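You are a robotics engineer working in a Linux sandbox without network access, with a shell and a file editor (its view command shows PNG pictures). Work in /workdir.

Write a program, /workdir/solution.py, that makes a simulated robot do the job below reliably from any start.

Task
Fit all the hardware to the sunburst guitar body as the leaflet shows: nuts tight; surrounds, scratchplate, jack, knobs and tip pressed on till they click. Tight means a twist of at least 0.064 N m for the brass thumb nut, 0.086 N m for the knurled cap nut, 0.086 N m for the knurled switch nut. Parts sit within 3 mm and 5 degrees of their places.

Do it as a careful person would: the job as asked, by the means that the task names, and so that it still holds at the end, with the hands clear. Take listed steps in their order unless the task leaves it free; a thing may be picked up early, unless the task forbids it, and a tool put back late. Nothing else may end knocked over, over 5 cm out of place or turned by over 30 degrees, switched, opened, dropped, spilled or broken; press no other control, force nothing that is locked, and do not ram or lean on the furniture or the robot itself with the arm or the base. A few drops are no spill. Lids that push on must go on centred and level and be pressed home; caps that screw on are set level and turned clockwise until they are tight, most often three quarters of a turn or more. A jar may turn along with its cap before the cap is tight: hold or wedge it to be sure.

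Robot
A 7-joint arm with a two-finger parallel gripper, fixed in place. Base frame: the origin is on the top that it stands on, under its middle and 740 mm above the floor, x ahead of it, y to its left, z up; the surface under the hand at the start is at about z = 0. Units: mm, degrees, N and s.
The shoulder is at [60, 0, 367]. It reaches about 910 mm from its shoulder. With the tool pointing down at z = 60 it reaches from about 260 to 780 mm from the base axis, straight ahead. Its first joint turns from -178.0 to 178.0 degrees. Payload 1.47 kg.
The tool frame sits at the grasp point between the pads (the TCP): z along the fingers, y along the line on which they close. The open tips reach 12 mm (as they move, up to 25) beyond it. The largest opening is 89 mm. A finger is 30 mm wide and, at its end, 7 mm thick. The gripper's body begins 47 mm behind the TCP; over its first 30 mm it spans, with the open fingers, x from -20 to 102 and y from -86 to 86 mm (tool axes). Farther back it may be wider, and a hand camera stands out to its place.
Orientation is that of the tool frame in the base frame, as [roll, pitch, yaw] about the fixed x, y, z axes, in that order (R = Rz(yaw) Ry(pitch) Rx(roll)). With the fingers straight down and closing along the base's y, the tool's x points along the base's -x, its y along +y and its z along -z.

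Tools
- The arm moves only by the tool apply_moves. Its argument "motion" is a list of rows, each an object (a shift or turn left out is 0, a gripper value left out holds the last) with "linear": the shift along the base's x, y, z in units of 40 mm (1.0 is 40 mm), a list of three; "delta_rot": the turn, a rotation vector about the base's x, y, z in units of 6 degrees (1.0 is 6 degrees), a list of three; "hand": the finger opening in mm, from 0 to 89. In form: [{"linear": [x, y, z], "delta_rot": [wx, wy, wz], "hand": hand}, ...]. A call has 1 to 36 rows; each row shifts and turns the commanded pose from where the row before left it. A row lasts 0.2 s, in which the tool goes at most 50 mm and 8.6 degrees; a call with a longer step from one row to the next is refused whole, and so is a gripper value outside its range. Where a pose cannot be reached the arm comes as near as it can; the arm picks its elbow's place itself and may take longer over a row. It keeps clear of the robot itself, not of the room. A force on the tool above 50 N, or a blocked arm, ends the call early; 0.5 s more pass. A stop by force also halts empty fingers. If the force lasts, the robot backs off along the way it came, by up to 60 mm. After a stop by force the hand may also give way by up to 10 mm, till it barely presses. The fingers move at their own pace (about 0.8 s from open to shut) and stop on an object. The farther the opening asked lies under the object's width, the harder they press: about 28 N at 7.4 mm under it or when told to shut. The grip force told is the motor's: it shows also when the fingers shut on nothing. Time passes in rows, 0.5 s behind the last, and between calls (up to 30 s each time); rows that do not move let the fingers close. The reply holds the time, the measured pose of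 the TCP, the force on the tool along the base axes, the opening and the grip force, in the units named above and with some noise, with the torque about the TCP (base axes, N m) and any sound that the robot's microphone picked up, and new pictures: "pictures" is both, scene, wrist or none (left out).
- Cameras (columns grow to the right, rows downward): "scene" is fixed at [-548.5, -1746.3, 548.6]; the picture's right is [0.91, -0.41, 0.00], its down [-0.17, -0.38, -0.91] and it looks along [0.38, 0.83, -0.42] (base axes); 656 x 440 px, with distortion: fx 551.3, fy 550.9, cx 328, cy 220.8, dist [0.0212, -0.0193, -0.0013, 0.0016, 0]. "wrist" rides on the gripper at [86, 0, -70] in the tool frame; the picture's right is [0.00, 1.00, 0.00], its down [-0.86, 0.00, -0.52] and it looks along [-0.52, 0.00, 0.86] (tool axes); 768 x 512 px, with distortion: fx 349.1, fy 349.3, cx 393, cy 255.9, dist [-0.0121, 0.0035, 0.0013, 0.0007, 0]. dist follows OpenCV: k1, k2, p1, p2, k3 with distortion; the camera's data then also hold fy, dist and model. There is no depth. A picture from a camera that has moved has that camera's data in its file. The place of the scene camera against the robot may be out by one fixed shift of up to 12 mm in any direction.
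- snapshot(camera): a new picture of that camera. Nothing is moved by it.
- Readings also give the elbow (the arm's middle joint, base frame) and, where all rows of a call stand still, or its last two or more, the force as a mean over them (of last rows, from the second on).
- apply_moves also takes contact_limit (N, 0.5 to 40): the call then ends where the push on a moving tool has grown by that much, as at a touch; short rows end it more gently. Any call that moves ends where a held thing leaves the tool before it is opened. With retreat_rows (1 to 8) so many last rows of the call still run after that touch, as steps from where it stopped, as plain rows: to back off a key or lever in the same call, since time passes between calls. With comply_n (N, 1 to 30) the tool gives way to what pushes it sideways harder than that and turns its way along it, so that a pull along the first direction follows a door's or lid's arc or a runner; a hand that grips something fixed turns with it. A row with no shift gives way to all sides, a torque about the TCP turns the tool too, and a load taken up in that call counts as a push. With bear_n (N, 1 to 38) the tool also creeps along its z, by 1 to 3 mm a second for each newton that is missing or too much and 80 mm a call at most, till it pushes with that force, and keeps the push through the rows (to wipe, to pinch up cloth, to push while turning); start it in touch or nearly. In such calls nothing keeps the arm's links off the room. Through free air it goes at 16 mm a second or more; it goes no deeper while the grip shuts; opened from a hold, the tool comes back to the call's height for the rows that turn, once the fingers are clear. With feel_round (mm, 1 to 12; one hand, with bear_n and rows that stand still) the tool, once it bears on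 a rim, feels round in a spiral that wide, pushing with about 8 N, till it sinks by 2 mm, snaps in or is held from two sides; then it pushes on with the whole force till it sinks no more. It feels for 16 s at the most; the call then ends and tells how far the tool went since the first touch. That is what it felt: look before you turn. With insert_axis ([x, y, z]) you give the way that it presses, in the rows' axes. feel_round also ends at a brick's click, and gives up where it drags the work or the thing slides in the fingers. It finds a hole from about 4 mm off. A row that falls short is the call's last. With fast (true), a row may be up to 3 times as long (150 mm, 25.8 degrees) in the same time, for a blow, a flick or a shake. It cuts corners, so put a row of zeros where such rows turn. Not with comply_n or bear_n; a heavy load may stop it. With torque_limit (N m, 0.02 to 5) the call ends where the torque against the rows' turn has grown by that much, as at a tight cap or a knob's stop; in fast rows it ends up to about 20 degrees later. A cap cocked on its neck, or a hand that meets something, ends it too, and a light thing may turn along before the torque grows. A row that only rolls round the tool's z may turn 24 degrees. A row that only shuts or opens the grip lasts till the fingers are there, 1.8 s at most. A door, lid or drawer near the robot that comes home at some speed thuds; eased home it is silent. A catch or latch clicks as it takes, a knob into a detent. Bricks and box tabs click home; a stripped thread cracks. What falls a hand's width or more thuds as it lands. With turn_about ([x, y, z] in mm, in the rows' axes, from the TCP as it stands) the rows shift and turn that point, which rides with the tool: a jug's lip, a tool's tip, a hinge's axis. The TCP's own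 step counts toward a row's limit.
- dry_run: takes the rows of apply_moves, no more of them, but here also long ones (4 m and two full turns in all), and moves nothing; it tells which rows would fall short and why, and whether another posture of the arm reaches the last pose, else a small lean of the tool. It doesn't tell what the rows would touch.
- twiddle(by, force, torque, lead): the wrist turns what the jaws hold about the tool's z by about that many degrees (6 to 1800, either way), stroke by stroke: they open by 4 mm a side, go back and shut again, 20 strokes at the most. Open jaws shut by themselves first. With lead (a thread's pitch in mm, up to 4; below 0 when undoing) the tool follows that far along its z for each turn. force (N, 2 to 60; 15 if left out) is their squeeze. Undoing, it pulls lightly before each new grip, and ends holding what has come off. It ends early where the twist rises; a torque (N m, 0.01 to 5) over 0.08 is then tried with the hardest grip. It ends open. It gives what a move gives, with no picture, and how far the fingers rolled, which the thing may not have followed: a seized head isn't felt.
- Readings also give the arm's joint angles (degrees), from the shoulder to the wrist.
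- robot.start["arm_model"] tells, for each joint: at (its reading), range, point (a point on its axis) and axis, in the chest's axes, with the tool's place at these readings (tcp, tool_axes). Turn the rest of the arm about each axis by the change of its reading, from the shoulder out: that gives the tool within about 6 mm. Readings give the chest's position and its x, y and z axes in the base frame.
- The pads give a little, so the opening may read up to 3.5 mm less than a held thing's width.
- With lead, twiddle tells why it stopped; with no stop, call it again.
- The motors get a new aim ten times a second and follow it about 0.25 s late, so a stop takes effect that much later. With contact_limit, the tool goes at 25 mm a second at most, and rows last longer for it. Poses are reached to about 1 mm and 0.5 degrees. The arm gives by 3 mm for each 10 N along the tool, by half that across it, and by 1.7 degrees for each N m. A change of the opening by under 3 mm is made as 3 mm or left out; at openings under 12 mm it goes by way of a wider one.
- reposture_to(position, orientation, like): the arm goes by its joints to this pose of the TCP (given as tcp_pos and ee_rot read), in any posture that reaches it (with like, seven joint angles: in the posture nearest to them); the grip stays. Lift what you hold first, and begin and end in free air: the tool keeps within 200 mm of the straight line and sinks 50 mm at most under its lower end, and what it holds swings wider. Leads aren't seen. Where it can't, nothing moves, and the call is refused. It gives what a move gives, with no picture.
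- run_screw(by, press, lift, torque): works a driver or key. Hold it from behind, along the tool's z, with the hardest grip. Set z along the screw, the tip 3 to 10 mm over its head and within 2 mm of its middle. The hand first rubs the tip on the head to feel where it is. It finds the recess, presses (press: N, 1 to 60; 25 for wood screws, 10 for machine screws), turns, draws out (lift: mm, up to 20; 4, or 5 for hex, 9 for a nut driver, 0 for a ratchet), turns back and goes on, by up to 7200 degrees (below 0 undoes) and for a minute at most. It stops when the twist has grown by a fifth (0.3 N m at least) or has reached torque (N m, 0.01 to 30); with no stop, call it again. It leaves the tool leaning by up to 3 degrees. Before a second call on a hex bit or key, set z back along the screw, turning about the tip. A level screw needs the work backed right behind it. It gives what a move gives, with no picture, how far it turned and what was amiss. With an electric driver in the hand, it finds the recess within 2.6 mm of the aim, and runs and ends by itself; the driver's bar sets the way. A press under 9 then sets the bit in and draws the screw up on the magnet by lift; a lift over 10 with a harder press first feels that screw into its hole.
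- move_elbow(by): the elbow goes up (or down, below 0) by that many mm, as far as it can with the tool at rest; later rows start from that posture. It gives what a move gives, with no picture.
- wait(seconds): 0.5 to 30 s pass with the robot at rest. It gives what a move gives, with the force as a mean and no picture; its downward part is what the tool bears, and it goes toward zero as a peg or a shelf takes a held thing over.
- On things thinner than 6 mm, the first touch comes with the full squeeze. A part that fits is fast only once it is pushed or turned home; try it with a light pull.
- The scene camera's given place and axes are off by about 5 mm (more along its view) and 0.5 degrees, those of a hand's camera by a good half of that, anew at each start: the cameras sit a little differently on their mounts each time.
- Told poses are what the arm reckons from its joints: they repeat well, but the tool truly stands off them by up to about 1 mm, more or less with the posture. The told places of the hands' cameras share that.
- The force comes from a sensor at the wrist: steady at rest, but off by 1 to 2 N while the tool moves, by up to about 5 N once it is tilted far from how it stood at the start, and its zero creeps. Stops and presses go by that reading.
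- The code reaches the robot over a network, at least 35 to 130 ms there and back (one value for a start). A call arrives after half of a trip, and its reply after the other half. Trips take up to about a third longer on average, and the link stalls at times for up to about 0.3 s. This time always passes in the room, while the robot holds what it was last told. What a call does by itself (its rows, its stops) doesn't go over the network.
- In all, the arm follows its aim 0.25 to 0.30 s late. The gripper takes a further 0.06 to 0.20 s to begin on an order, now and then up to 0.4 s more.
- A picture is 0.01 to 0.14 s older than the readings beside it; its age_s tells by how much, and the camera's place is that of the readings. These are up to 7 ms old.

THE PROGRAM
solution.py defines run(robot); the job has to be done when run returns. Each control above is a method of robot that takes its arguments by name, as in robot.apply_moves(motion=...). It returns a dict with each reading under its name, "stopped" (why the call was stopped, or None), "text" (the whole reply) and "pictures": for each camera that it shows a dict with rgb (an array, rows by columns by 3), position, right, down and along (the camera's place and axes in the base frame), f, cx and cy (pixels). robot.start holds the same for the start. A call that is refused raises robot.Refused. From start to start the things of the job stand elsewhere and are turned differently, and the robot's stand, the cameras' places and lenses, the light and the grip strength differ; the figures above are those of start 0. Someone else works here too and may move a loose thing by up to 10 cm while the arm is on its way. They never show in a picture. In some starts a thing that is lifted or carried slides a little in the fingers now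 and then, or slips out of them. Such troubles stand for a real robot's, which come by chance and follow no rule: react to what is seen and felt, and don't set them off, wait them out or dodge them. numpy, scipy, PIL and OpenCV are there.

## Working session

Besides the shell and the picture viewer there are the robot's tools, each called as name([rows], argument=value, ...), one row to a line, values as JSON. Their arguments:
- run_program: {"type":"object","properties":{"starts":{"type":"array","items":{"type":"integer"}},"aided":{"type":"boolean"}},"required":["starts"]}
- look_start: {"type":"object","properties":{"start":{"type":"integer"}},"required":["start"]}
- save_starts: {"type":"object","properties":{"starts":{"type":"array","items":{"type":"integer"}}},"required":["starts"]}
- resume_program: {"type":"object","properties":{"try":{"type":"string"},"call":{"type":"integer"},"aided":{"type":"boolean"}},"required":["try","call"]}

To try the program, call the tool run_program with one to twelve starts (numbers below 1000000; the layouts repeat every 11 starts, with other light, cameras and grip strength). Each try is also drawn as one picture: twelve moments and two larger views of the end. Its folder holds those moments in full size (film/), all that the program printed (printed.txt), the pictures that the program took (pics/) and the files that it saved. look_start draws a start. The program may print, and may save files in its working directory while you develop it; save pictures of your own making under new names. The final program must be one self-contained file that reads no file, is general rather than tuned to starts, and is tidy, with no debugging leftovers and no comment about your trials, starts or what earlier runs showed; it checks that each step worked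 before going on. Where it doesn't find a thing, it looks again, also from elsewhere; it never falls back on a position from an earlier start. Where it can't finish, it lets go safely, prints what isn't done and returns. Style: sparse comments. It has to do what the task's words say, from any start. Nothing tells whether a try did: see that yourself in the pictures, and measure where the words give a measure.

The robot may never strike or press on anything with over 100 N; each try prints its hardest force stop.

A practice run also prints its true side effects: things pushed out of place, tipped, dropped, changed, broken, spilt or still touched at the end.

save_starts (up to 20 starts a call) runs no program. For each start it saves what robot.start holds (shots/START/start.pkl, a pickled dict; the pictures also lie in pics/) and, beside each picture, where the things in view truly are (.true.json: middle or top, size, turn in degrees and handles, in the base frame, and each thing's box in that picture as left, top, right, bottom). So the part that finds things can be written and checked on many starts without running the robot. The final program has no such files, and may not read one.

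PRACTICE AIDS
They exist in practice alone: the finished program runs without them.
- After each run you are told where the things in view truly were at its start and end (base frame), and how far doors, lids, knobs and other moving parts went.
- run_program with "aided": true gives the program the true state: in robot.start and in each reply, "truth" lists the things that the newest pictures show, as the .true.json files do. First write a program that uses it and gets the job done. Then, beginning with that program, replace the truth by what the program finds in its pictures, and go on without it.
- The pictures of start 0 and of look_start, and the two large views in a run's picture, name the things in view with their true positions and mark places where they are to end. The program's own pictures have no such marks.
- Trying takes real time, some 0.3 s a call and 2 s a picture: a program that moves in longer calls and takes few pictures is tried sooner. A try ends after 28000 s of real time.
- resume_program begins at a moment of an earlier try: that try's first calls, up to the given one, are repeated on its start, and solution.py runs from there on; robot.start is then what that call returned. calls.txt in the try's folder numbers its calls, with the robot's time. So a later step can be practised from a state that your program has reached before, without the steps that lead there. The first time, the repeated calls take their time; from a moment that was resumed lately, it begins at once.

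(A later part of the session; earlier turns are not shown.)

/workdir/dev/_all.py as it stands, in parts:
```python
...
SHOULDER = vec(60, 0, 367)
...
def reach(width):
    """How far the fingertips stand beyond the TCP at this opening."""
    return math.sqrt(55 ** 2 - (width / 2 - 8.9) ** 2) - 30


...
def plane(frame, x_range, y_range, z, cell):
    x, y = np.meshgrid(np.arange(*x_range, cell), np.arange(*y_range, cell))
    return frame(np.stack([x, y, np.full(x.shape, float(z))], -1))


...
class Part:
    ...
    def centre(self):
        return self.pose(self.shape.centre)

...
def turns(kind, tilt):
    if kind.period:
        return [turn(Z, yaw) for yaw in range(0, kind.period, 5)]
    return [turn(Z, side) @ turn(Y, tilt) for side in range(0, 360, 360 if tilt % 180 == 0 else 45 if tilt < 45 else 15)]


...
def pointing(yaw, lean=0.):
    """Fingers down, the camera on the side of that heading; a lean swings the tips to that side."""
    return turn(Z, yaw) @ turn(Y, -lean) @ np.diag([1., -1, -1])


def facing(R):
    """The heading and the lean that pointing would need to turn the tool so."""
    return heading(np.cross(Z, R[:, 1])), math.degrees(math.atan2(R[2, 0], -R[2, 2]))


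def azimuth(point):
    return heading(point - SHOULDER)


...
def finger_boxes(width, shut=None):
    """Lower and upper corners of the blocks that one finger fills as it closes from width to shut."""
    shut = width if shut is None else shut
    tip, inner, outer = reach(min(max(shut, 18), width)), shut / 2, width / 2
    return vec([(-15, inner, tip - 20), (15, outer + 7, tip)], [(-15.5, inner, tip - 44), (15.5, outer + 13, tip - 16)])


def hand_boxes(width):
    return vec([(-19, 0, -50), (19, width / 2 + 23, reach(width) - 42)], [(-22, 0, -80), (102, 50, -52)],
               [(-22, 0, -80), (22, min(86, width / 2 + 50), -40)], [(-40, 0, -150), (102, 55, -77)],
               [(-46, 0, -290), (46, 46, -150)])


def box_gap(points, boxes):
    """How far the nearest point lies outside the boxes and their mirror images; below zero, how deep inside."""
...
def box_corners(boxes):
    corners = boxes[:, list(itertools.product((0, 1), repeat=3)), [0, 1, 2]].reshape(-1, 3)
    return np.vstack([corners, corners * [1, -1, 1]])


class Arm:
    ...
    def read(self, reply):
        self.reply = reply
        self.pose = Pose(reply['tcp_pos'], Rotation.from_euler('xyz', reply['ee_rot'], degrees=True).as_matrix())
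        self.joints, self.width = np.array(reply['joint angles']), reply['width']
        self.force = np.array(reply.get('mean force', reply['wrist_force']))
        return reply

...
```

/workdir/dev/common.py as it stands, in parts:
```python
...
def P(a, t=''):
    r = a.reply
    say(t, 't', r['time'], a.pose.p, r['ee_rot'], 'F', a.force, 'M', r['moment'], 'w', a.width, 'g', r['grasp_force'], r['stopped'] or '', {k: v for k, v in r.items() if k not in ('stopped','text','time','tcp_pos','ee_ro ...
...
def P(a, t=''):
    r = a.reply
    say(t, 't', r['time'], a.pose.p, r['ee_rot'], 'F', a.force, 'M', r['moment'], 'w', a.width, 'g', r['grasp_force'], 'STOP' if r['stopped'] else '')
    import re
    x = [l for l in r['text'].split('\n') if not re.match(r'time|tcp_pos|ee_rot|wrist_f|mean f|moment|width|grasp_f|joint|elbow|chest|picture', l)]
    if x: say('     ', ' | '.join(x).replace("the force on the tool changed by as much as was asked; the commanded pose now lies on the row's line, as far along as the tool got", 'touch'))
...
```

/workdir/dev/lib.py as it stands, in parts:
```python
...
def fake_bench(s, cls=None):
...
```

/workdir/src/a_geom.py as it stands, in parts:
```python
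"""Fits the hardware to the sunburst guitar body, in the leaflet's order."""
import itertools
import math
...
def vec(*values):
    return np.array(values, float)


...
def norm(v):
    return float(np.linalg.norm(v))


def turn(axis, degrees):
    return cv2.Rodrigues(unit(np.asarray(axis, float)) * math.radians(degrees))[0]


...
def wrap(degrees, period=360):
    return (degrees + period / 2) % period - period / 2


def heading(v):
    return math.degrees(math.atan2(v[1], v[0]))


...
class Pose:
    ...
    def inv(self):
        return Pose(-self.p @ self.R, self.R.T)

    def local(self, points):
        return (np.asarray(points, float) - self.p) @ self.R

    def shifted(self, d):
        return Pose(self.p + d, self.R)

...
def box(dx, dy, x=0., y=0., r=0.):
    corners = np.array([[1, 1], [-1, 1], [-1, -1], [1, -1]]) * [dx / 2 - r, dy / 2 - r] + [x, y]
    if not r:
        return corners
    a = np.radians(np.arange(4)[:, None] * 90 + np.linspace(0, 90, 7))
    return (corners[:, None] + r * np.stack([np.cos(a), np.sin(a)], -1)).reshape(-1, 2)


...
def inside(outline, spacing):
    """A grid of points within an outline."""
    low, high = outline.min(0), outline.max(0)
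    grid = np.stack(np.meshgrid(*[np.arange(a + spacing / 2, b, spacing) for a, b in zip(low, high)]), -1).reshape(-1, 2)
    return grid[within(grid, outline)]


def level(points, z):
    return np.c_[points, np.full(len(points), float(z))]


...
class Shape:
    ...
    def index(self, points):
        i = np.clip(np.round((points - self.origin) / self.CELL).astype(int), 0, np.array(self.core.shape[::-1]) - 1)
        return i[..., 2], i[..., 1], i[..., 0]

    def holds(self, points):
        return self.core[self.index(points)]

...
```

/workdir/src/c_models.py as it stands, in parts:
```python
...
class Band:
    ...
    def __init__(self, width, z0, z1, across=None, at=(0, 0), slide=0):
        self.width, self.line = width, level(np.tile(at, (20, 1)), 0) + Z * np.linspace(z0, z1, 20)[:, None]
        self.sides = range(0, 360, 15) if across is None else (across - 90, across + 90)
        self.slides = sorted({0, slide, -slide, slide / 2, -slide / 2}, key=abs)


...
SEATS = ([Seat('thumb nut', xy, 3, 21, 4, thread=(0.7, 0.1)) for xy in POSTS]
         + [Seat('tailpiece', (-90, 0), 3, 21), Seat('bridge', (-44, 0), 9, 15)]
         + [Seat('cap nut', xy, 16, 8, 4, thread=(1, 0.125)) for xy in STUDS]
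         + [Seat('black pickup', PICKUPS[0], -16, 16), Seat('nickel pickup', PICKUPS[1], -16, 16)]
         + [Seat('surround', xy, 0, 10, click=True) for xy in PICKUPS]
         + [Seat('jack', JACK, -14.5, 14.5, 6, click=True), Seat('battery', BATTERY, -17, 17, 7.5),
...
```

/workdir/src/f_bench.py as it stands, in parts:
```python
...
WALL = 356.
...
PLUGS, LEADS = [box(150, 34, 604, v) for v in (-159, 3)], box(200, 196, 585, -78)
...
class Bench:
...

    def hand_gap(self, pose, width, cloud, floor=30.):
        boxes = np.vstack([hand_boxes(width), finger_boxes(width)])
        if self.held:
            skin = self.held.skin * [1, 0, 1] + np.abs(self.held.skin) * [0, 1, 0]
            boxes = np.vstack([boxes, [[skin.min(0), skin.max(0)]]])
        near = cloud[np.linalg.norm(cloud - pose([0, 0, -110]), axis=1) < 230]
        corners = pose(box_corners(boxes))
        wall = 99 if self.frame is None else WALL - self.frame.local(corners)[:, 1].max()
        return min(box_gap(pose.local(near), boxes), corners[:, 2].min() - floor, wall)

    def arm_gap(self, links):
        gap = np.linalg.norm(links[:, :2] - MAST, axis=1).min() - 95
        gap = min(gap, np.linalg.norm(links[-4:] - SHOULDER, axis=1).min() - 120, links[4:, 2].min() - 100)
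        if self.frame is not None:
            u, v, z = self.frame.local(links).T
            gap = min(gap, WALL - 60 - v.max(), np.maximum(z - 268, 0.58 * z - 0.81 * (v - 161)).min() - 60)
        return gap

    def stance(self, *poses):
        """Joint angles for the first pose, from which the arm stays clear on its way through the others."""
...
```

View /workdir/pics/t.jpg

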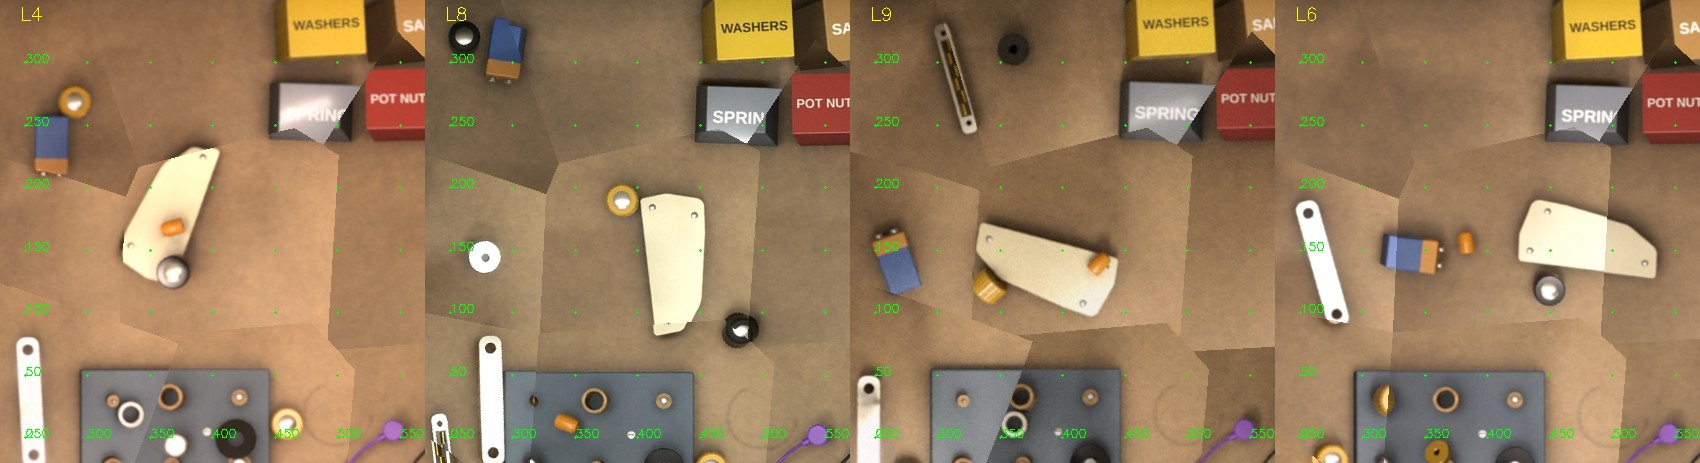

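```bash
cd /workdir; cat > src/h_grips.py <<'E'


# ---------------------------------------------------------------- choosing grips

LEANS = (-34, 70)


class Grip:
    """The tool's pose in a part's frame. Where the part is to be laid down anew, lean tells how to hold the tool then."""

    def __init__(self, tool, opening, bite, cost, lean=0.):
        self.tool, self.opening, self.bite, self.cost, self.lean = tool, opening, bite, cost, lean


class Way:
    """Poses that lead from free air to a goal, and the joint angles for the first of them."""

    def __init__(self, poses, joints):
        self.poses, self.joints, self.top, self.goal = poses, joints, poses[0], poses[-1]


def finger_room(tool, boxes, cloud):
    """The fingers' gap to anything, and their gap to what stands beside them."""
    points = tool.local(cloud)
    points = points[(np.abs(points - [0, 0, 5]) < [30, boxes[:, 1, 1].max() + 12, 40]).all(1)]
    return min(box_gap(points, boxes), tool(box_corners(boxes))[:, 2].min()), box_gap(points - 5 * tool.R[2], boxes)


def laying(part, pitch, lean):
    """The tool's lean for laying a part down that is gripped at this pitch, and a cost; upright is best."""
    aims = [(pitch, part.kind.topple / 2, 0)]
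    if part.pose.tilt > 135:
        aims += [(wrap(pitch + quarter), 12, 12) for quarter in (90, -90)]
    for aim, slack, cost in aims:
        best = np.clip(aim, *LEANS)
        if abs(aim - best) <= slack:
            return best, cost + 4 * abs(aim - best) / slack + abs(best) / 30
    return lean, 25


def grips(part, cloud, plain):
    """For each turn of the tool, the best grip with room for the fingers. Plain grips are square to the part."""
    kind, band, found = part.kind, part.kind.band, []
    middle, tip = band.line.mean(0), reach(band.width)
    cloud = cloud[np.linalg.norm(cloud - part.centre, axis=1) < part.shape.radius + 60]
    depths = middle[2] - np.arange(kind.tips[0], kind.tips[1] + 0.1, 0.75) if plain else np.arange(-4, 11, 1.25)
    slides = {band.slide * share * side for share in (0, 0.5, 1) + (1.4, 1.8) * (not plain) for side in (1, -1)}
    for side, pitch in itertools.product(band.sides, [0] if plain else range(-180, 180, 10)):
        R = pointing(side, pitch)
        yaw, lean = facing(part.pose.R @ R)
        slope = abs((part.pose.R @ R)[2, 1])
        if not LEANS[0] <= lean <= LEANS[1] or slope > 0.26:
            continue
        lean_after, base = laying(part, pitch, lean)
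        base += abs(wrap(yaw - azimuth(part.centre))) / 70 + abs(lean) / 30 + 12 * slope
        options = []
        for slide, offset, depth in itertools.product(slides, [0] if plain else (0, -4, 4, -8, 8, -12, 12), depths):
            shift = turn(Z, side) @ X * slide
            tool = Pose(middle + shift + R @ (-offset, 0, depth - tip), R)
            line = tool.local(band.line + shift)
            bites = (tip - line[:, 2])[(np.abs(line[:, 0]) < 13.5) & (line[:, 2] < tip - 0.2)]
            length = len(bites) * norm(band.line[1] - band.line[0])
            if length < 1 or bites.max() < min(2.5, 0.6 * norm(band.line[-1] - band.line[0])):
                continue
            cost = base - 0.7 * min(length, 7) - min(bites.max(), 5) + 0.08 * abs(slide) + 0.15 * abs(offset)
            if not plain:
                laid = Pose(R=pointing(0, lean_after))
                fall = (laid @ tool.inv())(part.shape.points)[:, 2].min() - laid(box_corners(finger_boxes(band.width)))[:, 2].min()
                if fall > (1.5 if kind.topple < 40 else 7):
                    continue
                cost += 0.6 * max(fall + 1, 0)
            options.append((cost, tool, bites.max()))
        best = None
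        for cost, tool, bite in sorted(options, key=lambda option: option[0]):
            if best and cost > best.cost:
                break
            for margin, extra in ((4.5, 0), (2.5, 3)):
                opening = band.width + 2 * margin
                gap, beside = finger_room(part.pose @ tool, finger_boxes(opening, band.width), cloud)
                total = cost + extra + 1.5 * max(4 - beside, 0)
                if gap > 0.55 and beside > 1.2 and (not best or total < best.cost):
                    best = Grip(tool, opening, bite, total, lean_after)
                if beside > 4:
                    break
        found += [best] * bool(best)
    return sorted(found, key=lambda grip: grip.cost)


class Planner(Scout):
    def way_down(self, tool, opening, cloud, margin=4., detours=False):
        """The way to the tool's pose: straight down or, with detours, in from one side; None if there is none."""
        boxes, bulk = hand_boxes(opening), self.bulk()
        high = cloud[cloud[:, 2] > tool.p[2] + 8]

        def free(pose):
            return (min(box_gap(pose.local(cloud), boxes), pose(box_corners(boxes))[:, 2].min()) > margin
                    and self.hand_gap(pose, opening, high, -20) > margin)

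        if not free(tool) or self.stance(tool) is None:
            return None
        asides = [turn(Z, azimuth(tool.p) + side) @ X * far for far in (25, 55) for side in (0, 45, -45, 90, -90, 135, -135, 180)]
        for aside in [0 * X] + asides * detours:
            rises = (rise for rise in range(55, 200, 15) if self.hand_gap(tool.shifted(aside + Z * rise), opening, bulk) > 24)
            poses = [tool.shifted(aside + Z * next(rises, 90)), tool]
            if aside.any():
                poses[1:1] = tool.shifted(aside + Z * 28), tool.shifted(Z * 28)
            if all(free(a.shifted((b.p - a.p) * share)) for a, b in zip(poses, poses[1:]) for share in (0, 0.25, 0.5, 0.75)):
                joints = self.stance(*poses)
                if joints is not None:
                    return Way(poses, joints)
        return None

    def way_to_seat(self, seat, tool, opening, body=None):
        """The way that brings a part to its seat, in the best of its turns. The tool's pose is given in the part's frame."""
        body, kind = body or self.body, seat.kind
        place = body @ seat.place
        cloud, options = self.cloud(place.p, 330, body=body), []
        boxes = finger_boxes(opening, kind.band.width)
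        for spin in range(0, 360, kind.period or 15):
            goal = Pose(place.p + Z * seat.drop, place.R @ turn(Z, spin)) @ tool
            sweep = [Pose(goal.p, turn(Z, a) @ goal.R) for a in ((-100, -50, 0, 50, 100) if seat.thread else (0,))]
            beside = min(finger_room(pose, boxes, cloud)[1] for pose in sweep)
            if beside > 1.5:
                options.append((abs(wrap(facing(goal.R)[0] - azimuth(place.p))) / 50 + max(5 - beside, 0), goal, sweep))
        with self.holding(Part(kind, tool.inv())):
            for _, goal, sweep in sorted(options, key=lambda option: option[0]):
                way = self.way_down(goal, opening, cloud)
                if way and all(self.hand_gap(pose, opening, self.fixed, -20) > 5 and self.stance(pose) is not None for pose in sweep):
                    return way
        return None

    def picks(self, part, plain):
        """Yields grips on the part, the best first, each with the way to it."""
        cloud = self.cloud(part.centre, 330, part)
        for grip in grips(part, cloud, plain) if part.pose.tilt < 1 or not plain else ():
            way = self.way_down(part.pose @ grip.tool, grip.opening, cloud, detours=True)
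            if way:
                yield grip, way

    def clear_spots(self, part):
        """Free places on the bench that the arm reaches with ease, the nearest first."""
        spots = plane(self.frame, (-410, 520), (-370, 240), 0, 20).reshape(-1, 3)
        radius = np.linalg.norm((spots - SHOULDER)[:, :2], axis=1)
        spots = spots[(radius > 280) & (radius < 600) & [abs(azimuth(spot)) < 112 for spot in spots]]
        cloud = np.vstack([self.cloud(SHOULDER, 800, part), self.frame(level(inside(LEADS, 8), 0))])
        room = cKDTree(cloud[:, :2]).query(spots[:, :2])[0] - part.shape.radius
        cost = np.linalg.norm(spots - part.centre, axis=1) + 12 * np.maximum(55 - room, 0)
        return [spots[n] for n in np.argsort(cost) if room[n] > 28]

    def way_to_spot(self, part, held, lean):
        """The way for laying the part down on a free place. Held is its pose in the tool's frame."""
        width = part.kind.band.width
        with self.holding(Part(part.kind, held)):
            for spot in self.clear_spots(part)[:80:4]:
                cloud = self.cloud(spot, 330, part)
                for roll in (90, -90, 45, -45, 0, 135, -135) if lean else (0, 45, -45, 90, -90):
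                    tool = Pose(R=pointing(azimuth(spot) + roll, lean))
                    laid = Part(part.kind, tool @ held)
                    lowest = min(laid.foot, tool(box_corners(finger_boxes(width)))[:, 2].min())
                    way = self.way_down(tool.shifted(spot - laid.centre * [1, 1, 0] - Z * lowest), width + 18, cloud, 6)
                    if way:
                        return way
        return None

    def riders(self, part):
        """The loose parts that lie on this one."""
        return [other for other in self.loose if other is not part and other.centre[2] > part.centre[2]
                and sum(part.shape.holds(part.pose.local(other.skin - Z * depth)).sum() for depth in (2, 4, 6, 9, 12)) > 8]

    def neighbours(self, part):
        tree = cKDTree(part.skin[:, :2])
        gaps = [(tree.query(other.skin[:, :2])[0].min(), other) for other in self.loose if other is not part]
        return [other for gap, other in sorted(gaps, key=lambda pair: pair[0]) if gap < 25]

    def plan_shift(self, part):
        """A grip, and the way to it, with which the part can be laid down elsewhere."""
        return next(((grip, way) for grip, way in self.picks(part, False) if self.way_to_spot(part, grip.tool.inv(), grip.lean)), None)
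E
python3 - <<'E'
import re
s=open('/workdir/src/f_bench.py').read()
old=s[s.index('    def hand_gap('):s.index('    def arm_gap(')]
new='''    @contextlib.contextmanager
    def holding(self, part):
        """Plans as if the hand held this part."""
        held, self.held = self.held, part
        try:
            yield
        finally:
            self.held = held

    def hand_gap(self, pose, width, cloud, floor=30.):
        boxes = np.vstack([hand_boxes(width), finger_boxes(width)])
        corners = pose(box_corners(boxes))
        if self.held:
            skin = self.held.skin
            corners = np.vstack([corners, pose(skin[::5])])
            skin[:, 1] = np.abs(skin[:, 1])
            boxes = np.vstack([boxes, [[skin.min(0), skin.max(0)]]])
        near = cloud[np.linalg.norm(cloud - pose([0, 0, -110]), axis=1) < 230]
        wall = 99 if self.frame is None else WALL - self.frame.local(corners)[:, 1].max()
        return min(box_gap(pose.local(near), boxes), corners[:, 2].min() - floor, wall)

'''
s=s.replace(old,new); open('/workdir/src/f_bench.py','w').write(s)
s=open('/workdir/src/a_geom.py').read(); s=s.replace('import itertools','import contextlib\nimport itertools'); open('/workdir/src/a_geom.py','w').write(s)
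s=open('/workdir/src/c_models.py').read()
s=s.replace("        self.slides = sorted({0, slide, -slide, slide / 2, -slide / 2}, key=abs)\n","        self.slide = slide\n"); open('/workdir/src/c_models.py','w').write(s)
E
cat > dev/t_plan.py <<'E'
exec(open('/workdir/dev/lib.py').read())
import sys
cv2.setNumThreads(1)
def fake_lay(b,part,grip):
    w=b.way_to_spot(part,grip.tool.inv(),grip.lean); P=w.goal@grip.tool.inv()
    t=P.tilt; t=0 if t<45 else 90 if t<135 else 180
    c=P(part.shape.centre); R=turn(Z,P.yaw) if part.kind.period else turn(Z,heading(P.axis))@turn(Y,t)
    part.pose=Pose(c-R@part.shape.centre,R); part.pose=part.pose.shifted(-Z*part.foot)
    return b.frame.local(part.centre)[:2].round()
for s in map(int,sys.argv[1:]):
    b=fake_bench(s); o=[]; t00=time.time()
    for seat in SEATS:
        part=[p for p in b.loose if p.kind is seat.kind][0]
        for k in range(7):
            t0=time.time(); riders=b.riders(part)
            r=None if riders else next(b.picks(part,True),None)
            if r:
                if r[0].cost>-2 or len(r[1].poses)>2: o.append(f'{seat.kind.name} c{r[0].cost:.1f} b{r[0].bite:.1f} n{len(r[1].poses)}')
                break
            for m in riders or [part]+b.neighbours(part):
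                r=b.plan_shift(m)
                if r: break
            if not r: o.append(f'{seat.kind.name} NONE {b.frame.local(part.centre).round()}'); break
            tt=m.pose.tilt; l=facing((m.pose@r[0].tool).R)[1]
            o.append(f"{'' if m is part else '['+seat.kind.name+'] '}{m.kind.name} t{tt:.0f} {l:.0f}>{r[0].lean:.0f} c{r[0].cost:.0f} b{r[0].bite:.1f} n{len(r[1].poses)} to{fake_lay(b,m,r[0])} {time.time()-t0:.0f}s")
        b.loose.remove(part); b.fitted.append(seat)
    print(s,f'{time.time()-t00:.0f}s',' | '.join(o),flush=True)
E
(OMP_NUM_THREADS=1 timeout 550 python3 dev/t_plan.py 0 1 2 3 4 > /tmp/w1.txt 2>&1 &
OMP_NUM_THREADS=1 timeout 550 python3 dev/t_plan.py 5 6 7 8 9 10 > /tmp/w2.txt 2>&1; wait); cat /tmp/w1.txt /tmp/w2.txt
```

```text
0 7s [scratchplate] gold knob t0 0>0 c-10 b7.8 n2 to[510. 150.] 2s | switch nut t23 -23>0 c-7 b5.8 n2 to[310. 130.] 1s | black knob t0 -10>-10 c-8 b7.6 n2 to[290. 210.] 2s | tip t88 -8>70 c-1 b3.4 n2 to[430. 170.] 1s
1 10s bridge c-9.3 b8.5 n4 | cap nut t29 19>-10 c-8 b6.7 n2 to[ 410. -230.] 1s | switch nut t20 -20>0 c-6 b7.0 n2 to[370. 150.] 3s | tip t87 17>17 c18 b5.3 n2 to[290. 130.] 1s | tip t90 0>0 c17 b4.8 n2 to[290. 130.] 1s | tip t90 0>0 c15 b4.8 n2 to[290. 130.] 1s | tip t90 0>0 c15 b4.8 n2 to[290. 130.] 1s | tip t90 0>0 c15 b4.8 n2 to[290. 130.] 1s | tip t90 0>0 c15 b4.8 n2 to[290. 130.] 1s | tip t90 0>0 c15 b4.8 n2 to[290. 130.] 1s
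2 16s thumb nut t0 -10>-10 c-4 b3.6 n2 to[330. 110.] 5s | thumb nut t0 -20>-20 c-2 b3.4 n2 to[330. 110.] 5s | cap nut c-7.2 b5.2 n4 | surround t0 20>20 c-6 b5.5 n2 to[-310. -110.] 2s | jack c-6.6 b5.4 n4 | black knob t11 1>-10 c-9 b7.6 n2 to[390. 150.] 2s | tip NONE [ 392. -192.    6.]
3 3s bridge c-9.7 b8.5 n4 | gold knob t20 10>-10 c-8 b7.6 n4 to[ 450. -230.] 2s | tip t87 67>-20 c-2 b3.6 n4 to[310. 190.] 1s
4 16s battery t0 50>50 c-5 b5.8 n2 to[470. 150.] 2s | [scratchplate] black knob t0 0>0 c-10 b7.8 n2 to[450. 130.] 3s | [scratchplate] tip t85 65>-20 c-3 b4.8 n2 to[510. 170.] 1s | washer t17 -17>0 c-1 b4.6 n2 to[350. 130.] 3s | gold knob t0 0>0 c-8 b7.8 n2 to[350. 130.] 6s | black knob c-9.9 b10.0 n4
5 17s cap nut t28 18>-10 c-8 b6.7 n2 to[ 490. -250.] 1s | washer t15 5>-10 c-2 b4.6 n2 to[430. 130.] 4s | switch nut t0 0>0 c-7 b5.8 n2 to[430. 130.] 7s | black knob t89 -19>70 c-4 b5.8 n2 to[490. 150.] 1s | tip t94 6>6 c17 b4.7 n2 to[330. 150.] 1s | tip t90 0>0 c17 b4.8 n2 to[330. 150.] 1s | tip t90 0>0 c15 b4.8 n2 to[330. 150.] 1s | tip t90 0>0 c15 b4.8 n2 to[330. 150.] 1s | tip t90 0>0 c15 b4.8 n2 to[330. 150.] 1s | tip t90 0>0 c15 b4.8 n2 to[330. 150.] 1s | tip t90 0>0 c15 b4.8 n2 to[330. 150.] 1s
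6 12s thumb nut t23 -23>0 c-5 b4.9 n2 to[370. 230.] 2s | bridge t0 -10>-10 c-7 b7.9 n4 to[ 450. -290.] 2s | cap nut t27 17>-10 c-8 b6.7 n2 to[ 450. -270.] 1s | scratchplate t0 0>0 c-4 b6.0 n2 to[ 490. -290.] 2s | black knob t75 15>70 c-2 b6.0 n2 to[ 450. -250.] 1s | tip t93 7>7 c16 b4.7 n2 to[390. 150.] 1s | tip t90 0>0 c17 b4.8 n2 to[390. 150.] 1s | tip t90 0>0 c15 b4.8 n2 to[390. 150.] 1s | tip t90 0>0 c15 b4.8 n2 to[390. 150.] 1s | tip t90 0>0 c15 b4.8 n2 to[390. 150.] 1s | tip t90 0>0 c15 b4.8 n2 to[390. 150.] 1s | tip t90 0>0 c15 b4.8 n2 to[390. 150.] 1s
7 11s tailpiece NONE [288. 283.   6.] | bridge t0 -10>-10 c-8 b6.7 n4 to[ 450. -290.] 2s | gold knob t19 9>-10 c-9 b7.6 n2 to[410. 130.] 1s | gold knob t88 12>70 c-1 b5.9 n2 to[ 450. -250.] 1s | tip t90 0>0 c17 b4.8 n2 to[290. 150.] 1s | tip t90 0>0 c17 b4.8 n2 to[290. 150.] 1s | tip t90 0>0 c15 b4.8 n2 to[290. 150.] 1s | tip t90 0>0 c15 b4.8 n2 to[290. 150.] 1s | tip t90 0>0 c15 b4.8 n2 to[290. 150.] 1s | tip t90 0>0 c15 b4.8 n2 to[290. 150.] 1s | tip t90 0>0 c15 b4.8 n2 to[290. 150.] 1s
8 32s thumb nut t21 -21>0 c-5 b4.9 n2 to[ 450. -230.] 2s | tailpiece t0 0>0 c-6 b7.8 n2 to[ 450. -270.] 4s | cap nut t28 18>-10 c-8 b6.7 n2 to[ 450. -230.] 1s | battery NONE [293. 307.   8.] | scratchplate t0 0>0 c-1 b6.0 n2 to[ 450. -290.] 4s | gold knob t0 0>0 c-8 b7.8 n2 to[330. 130.] 6s | black knob t0 60>60 c-3 b5.6 n2 to[290. 230.] 2s | tip t88 52>52 c20 b4.9 n2 to[350. 130.] 1s | tip t90 0>0 c17 b4.8 n2 to[350. 130.] 1s | tip t90 0>0 c15 b4.8 n2 to[350. 130.] 1s | tip t90 0>0 c15 b4.8 n2 to[350. 130.] 1s | tip t90 0>0 c15 b4.8 n2 to[350. 130.] 1s | tip t90 0>0 c15 b4.8 n2 to[350. 130.] 1s | tip t90 0>0 c15 b4.8 n2 to[350. 130.] 1s
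9 18s thumb nut t21 -21>0 c-5 b4.9 n2 to[ 450. -230.] 2s | cap nut c-8.7 b7.5 n4 | [scratchplate] tip t87 -17>70 c-4 b3.3 n2 to[470. 190.] 1s | gold knob t180 -20>70 c9 b7.3 n2 to[ 490. -250.] 6s | gold knob t90 50>-34 c-4 b4.9 n2 to[ 490. -250.] 1s | gold knob t90 50>-34 c-5 b4.9 n2 to[390. 130.] 1s | black knob t180 60>-30 c8 b4.4 n2 to[370. 230.] 2s | black knob t90 10>70 c-2 b5.9 n2 to[350. 170.] 1s | black knob t20 10>-10 c-9 b7.6 n2 to[370. 130.] 2s
10 7s thumb nut c-6.9 b4.8 n4 | thumb nut t23 23>0 c-5 b4.9 n2 to[ 510. -250.] 2s | black pickup t0 -10>-10 c-9 b7.3 n2 to[-270.  -10.] 2s | gold knob t84 16>70 c-1 b5.9 n2 to[ 490. -290.] 1s
```

```bash
cd /workdir; python3 - <<'E'
s=open('src/h_grips.py').read()
a=s.index('class Grip:'); b=s.index('class Way:')
s=s[:a]+'''class Grip:
    """The tool's pose in a part's frame. A skew grip turns the part by that much as it closes.

    Where the part is to be laid down anew, lean tells how to hold the tool then.
    """

    def __init__(self, tool, opening, bite, cost, lean, skew):
        self.tool, self.opening, self.bite, self.cost, self.lean, self.skew = tool, opening, bite, cost, lean, skew

    def on(self, part):
        tool = part.pose @ self.tool
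        pivot = Pose(tool([0, 0, reach(self.opening)]))
        return pivot @ Pose(R=turn(Z, self.skew)) @ pivot.inv() @ tool


'''+s[b:]
a=s.index('def laying('); b=s.index('class Planner')
s=s[:a]+'''def layings(part, pitch, lean):
    """Leans of the tool for laying down a part that is gripped at this pitch, with their costs; upright is best."""
    aims = [(pitch, min(part.kind.topple / 2, 20), 0)]
    if part.pose.tilt > 135:
        aims += [(wrap(pitch + quarter), 12, 12) for quarter in (90, -90)]
    options = [(np.clip(aim + off * slack, *LEANS), aim, slack, cost) for aim, slack, cost in aims for off in (0, 0.6, -0.6)]
    return [(laid, cost + 5 * abs(aim - laid) / slack + abs(laid) / 30) for laid, aim, slack, cost in options
            if abs(aim - laid) <= slack] + [(lean, 25)]


def holds(part, side, pitch, lean, plain):
    """Places of the pads on the part at this turn of the tool, the firmest first: (cost, tool, bite, lean for laying)."""
    kind, band, found = part.kind, part.kind.band, []
    middle, tip, R = band.line.mean(0), reach(band.width), pointing(side, pitch)
    depths = middle[2] - np.arange(kind.tips[0], kind.tips[1] + 0.1, 0.75) if plain else np.arange(-5.25, 11, 1.25)
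    corners = box_corners(finger_boxes(band.width))
    lays = [(0, 0)] if plain else layings(part, pitch, lean)
    ups = vec(*[pointing(0, laid)[2] for laid, _ in lays])
    for offset, depth in itertools.product([0] if plain else (0, -4, 4, -8, 8, -12, 12), depths):
        tool = Pose(middle + R @ (-offset, 0, depth - tip), R)
        line = tool.local(band.line)
        bites = (tip - line[:, 2])[(np.abs(line[:, 0]) < 13.5) & (line[:, 2] < tip - 0.2)]
        length = len(bites) * norm(band.line[1] - band.line[0])
        if length > 1 and bites.max() > min(2.5, 0.6 * norm(band.line[-1] - band.line[0])):
            falls = np.zeros(1) if plain else (tool.local(part.shape.points) @ ups.T).min(0) - (corners @ ups.T).min(0)
            costs = [(cost + 0.6 * max(fall + 1, 0), laid) for (laid, cost), fall in zip(lays, falls) if fall < (2 if kind.topple < 40 else 7)]
            if costs:
                cost, laid = min(costs)
                found.append((cost - 0.7 * min(length, 7) - min(bites.max(), 5) + 0.15 * abs(offset), tool, bites.max(), laid))
    return sorted(found, key=lambda hold: hold[0])


def grips(part, cloud, plain):
    """Yields grips with room for the fingers, the best first. Plain grips are square to the part."""
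    band, queue, order = part.kind.band, [], itertools.count()
    cloud = cloud[np.linalg.norm(cloud - part.centre, axis=1) < part.shape.radius + 70]
    slides = {band.slide * share * side for share in (0, 0.5, 1) + (1.4, 1.8) * (not plain) for side in (1, -1)}
    skews = (0, 12, -12, 24, -24, 36, -36) if part.kind.period and not plain else (0,)
    for side, pitch in itertools.product(band.sides, [0] if plain else range(-180, 180, 5 if 50 < part.pose.tilt < 130 else 10)):
        R = part.pose.R @ pointing(side, pitch)
        yaw, lean = facing(R)
        if LEANS[0] - 1 < lean < LEANS[1] + 1 and abs(R[2, 1]) < 0.26:
            options = holds(part, side, pitch, lean, plain)
            for slide, skew in itertools.product(slides, skews) if options else ():
                base = abs(wrap(yaw - azimuth(part.centre))) / 70 + abs(lean) / 30 + 12 * abs(R[2, 1]) + 0.08 * abs(slide) + 0.4 * abs(skew)
                heapq.heappush(queue, (base + options[0][0], next(order), base, options, turn(Z, side) @ X * slide, skew))
    while queue:
        _, _, base, options, *place = heapq.heappop(queue)
        if isinstance(options, Grip):
            yield options
            continue
        (shift, skew), best = place, None
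        span = band.width / math.cos(math.radians(skew)) + 30 * math.tan(math.radians(abs(skew)))
        for cost, tool, bite, laid in options:
            if best and base + cost > best.cost:
                break
            for margin, extra in ((4.5, 0), (2.5, 3)):
                grip = Grip(tool.shifted(shift), span + 2 * margin, bite, base + cost + extra, laid, skew)
                if grip.opening < 89:
                    gap, beside = finger_room(grip.on(part), finger_boxes(grip.opening, band.width), cloud)
                    grip.cost += 1.5 * max(4 - beside, 0)
                    if gap > 0.55 and beside > 1.2 and (not best or grip.cost < best.cost):
                        best = grip
        if best:
            heapq.heappush(queue, (best.cost, next(order), 0, best))


'''+s[b:]
s=s.replace("self.way_down(part.pose @ grip.tool, grip.opening","self.way_down(grip.on(part), grip.opening")
open('src/h_grips.py','w').write(s)
s=open('/workdir/src/a_geom.py').read(); s=s.replace('import itertools','import heapq\nimport itertools'); open('/workdir/src/a_geom.py','w').write(s)
s=open('dev/t_plan.py').read()
s=s.replace("l=facing((m.pose@r[0].tool).R)[1]","l=facing((m.pose@r[0].tool).R)[1]; sk=f'sk{r[0].skew} ' if r[0].skew else ''").replace("{l:.0f}>","{sk}{l:.0f}>").replace("range(7)","range(4)").replace(" n{len(r[1].poses)} to{fake_lay(b,m,r[0])}"," {fake_lay(b,m,r[0]).any()*''}").replace(".any()*''",".size*''")
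open('dev/t_plan.py','w').write(s)
E
(OMP_NUM_THREADS=1 timeout 550 python3 dev/t_plan.py 0 1 2 3 4 > /tmp/w1.txt 2>&1 &
OMP_NUM_THREADS=1 timeout 550 python3 dev/t_plan.py 5 6 7 8 9 10 > /tmp/w2.txt 2>&1; wait); cat /tmp/w1.txt /tmp/w2.txt
```

```text
0 4s [scratchplate] gold knob t0 0>0 c-10 b7.8  1s | switch nut t23 -23>0 c-7 b5.8  1s | black knob t0 -10>-10 c-8 b7.6  1s | tip t88 -8>70 c-0 b3.4  1s
1 5s bridge c-8.7 b8.5 n4 | cap nut t29 19>-10 c-8 b6.7  1s | switch nut t20 -20>0 c-6 b7.0  1s | tip t87 2>2 c17 b5.2  1s | tip t90 0>0 c17 b4.8  1s | tip t90 -5>70 c3 b2.8  1s
2 13s thumb nut t0 -10>-10 c-4 b3.6  3s | thumb nut t0 -20>-20 c-2 b3.4  5s | cap nut c-6.6 b5.2 n4 | surround t0 20>20 c-6 b5.5  1s | jack c-6.0 b5.4 n4 | switch nut c-1.8 b4.1 n2 | black knob t11 1>-10 c-9 b7.6  1s | tip t88 58>-20 c1 b4.3  1s
3 3s bridge c-9.1 b8.5 n4 | gold knob t20 10>-10 c-8 b7.6  1s | tip t87 62>-25 c-2 b4.6  1s
4 8s battery t0 40>40 c-6 b5.5  1s | [scratchplate] black knob t0 0>0 c-10 b7.8  1s | [scratchplate] tip t85 65>-20 c-3 b4.8  1s | washer t17 -17>0 c-1 b4.6  1s | gold knob t0 0>0 c-8 b7.8  3s | black knob c-9.3 b10.0 n4
5 7s cap nut t28 18>-10 c-8 b6.7  1s | washer t15 5>2 c-2 b4.6  1s | switch nut t0 0>0 c-7 b5.8  2s | black knob t89 -24>65 c-5 b5.1  1s | tip t94 1>1 c16 b5.3  1s | tip t90 -5>70 c2 b2.8  1s
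6 5s thumb nut t23 -23>0 c-5 b4.9  1s | bridge t0 -10>-10 c-7 b7.9  1s | cap nut t27 17>-10 c-8 b6.7  1s | scratchplate t0 0>0 c-4 b6.0  1s | black knob t75 10>70 c-1 b5.3  1s | tip t93 -8>70 c1 b2.8  1s
7 5s tailpiece t0 sk24 -10>-10 c5 b7.7  1s | bridge t0 -10>-10 c-8 b6.7  1s | gold knob t19 9>-10 c-9 b7.6  1s | gold knob t88 -13>70 c-3 b5.2  1s | tip t90 70>-10 c-1 b5.9  1s
8 22s thumb nut t21 -21>0 c-5 b4.9  1s | tailpiece t0 0>0 c-6 b7.8  2s | cap nut t28 18>-10 c-8 b6.7  0s | battery t0 sk12 40>40 c-1 b5.5  6s | scratchplate t0 0>0 c-1 b6.0  5s | gold knob t0 0>0 c-8 b7.8  3s | black knob t0 60>60 c-3 b5.6  1s | tip t88 -13>-13 c19 b5.0  2s | tip t90 -5>70 c2 b2.8  1s
9 12s thumb nut t21 -21>0 c-5 b4.9  1s | cap nut c-8.1 b7.5 n4 | [scratchplate] tip t87 -17>70 c-4 b3.3  1s | gold knob t180 -20>70 c9 b7.3  5s | gold knob t90 -20>70 c-3 b5.8  1s | gold knob t90 50>-34 c-4 b4.9  1s | black knob t180 70>-20 c8 b4.6  2s | black knob t90 -10>70 c-2 b5.9  1s | black knob t20 10>-10 c-9 b7.6  1s
10 6s thumb nut c-6.3 b4.8 n4 | thumb nut t23 23>0 c-5 b4.9  1s | black pickup t0 -10>-10 c-9 b7.3  2s | gold knob t84 -1>-1 c16 b5.3  2s | gold knob t90 65>-25 c-4 b5.9  1s
```

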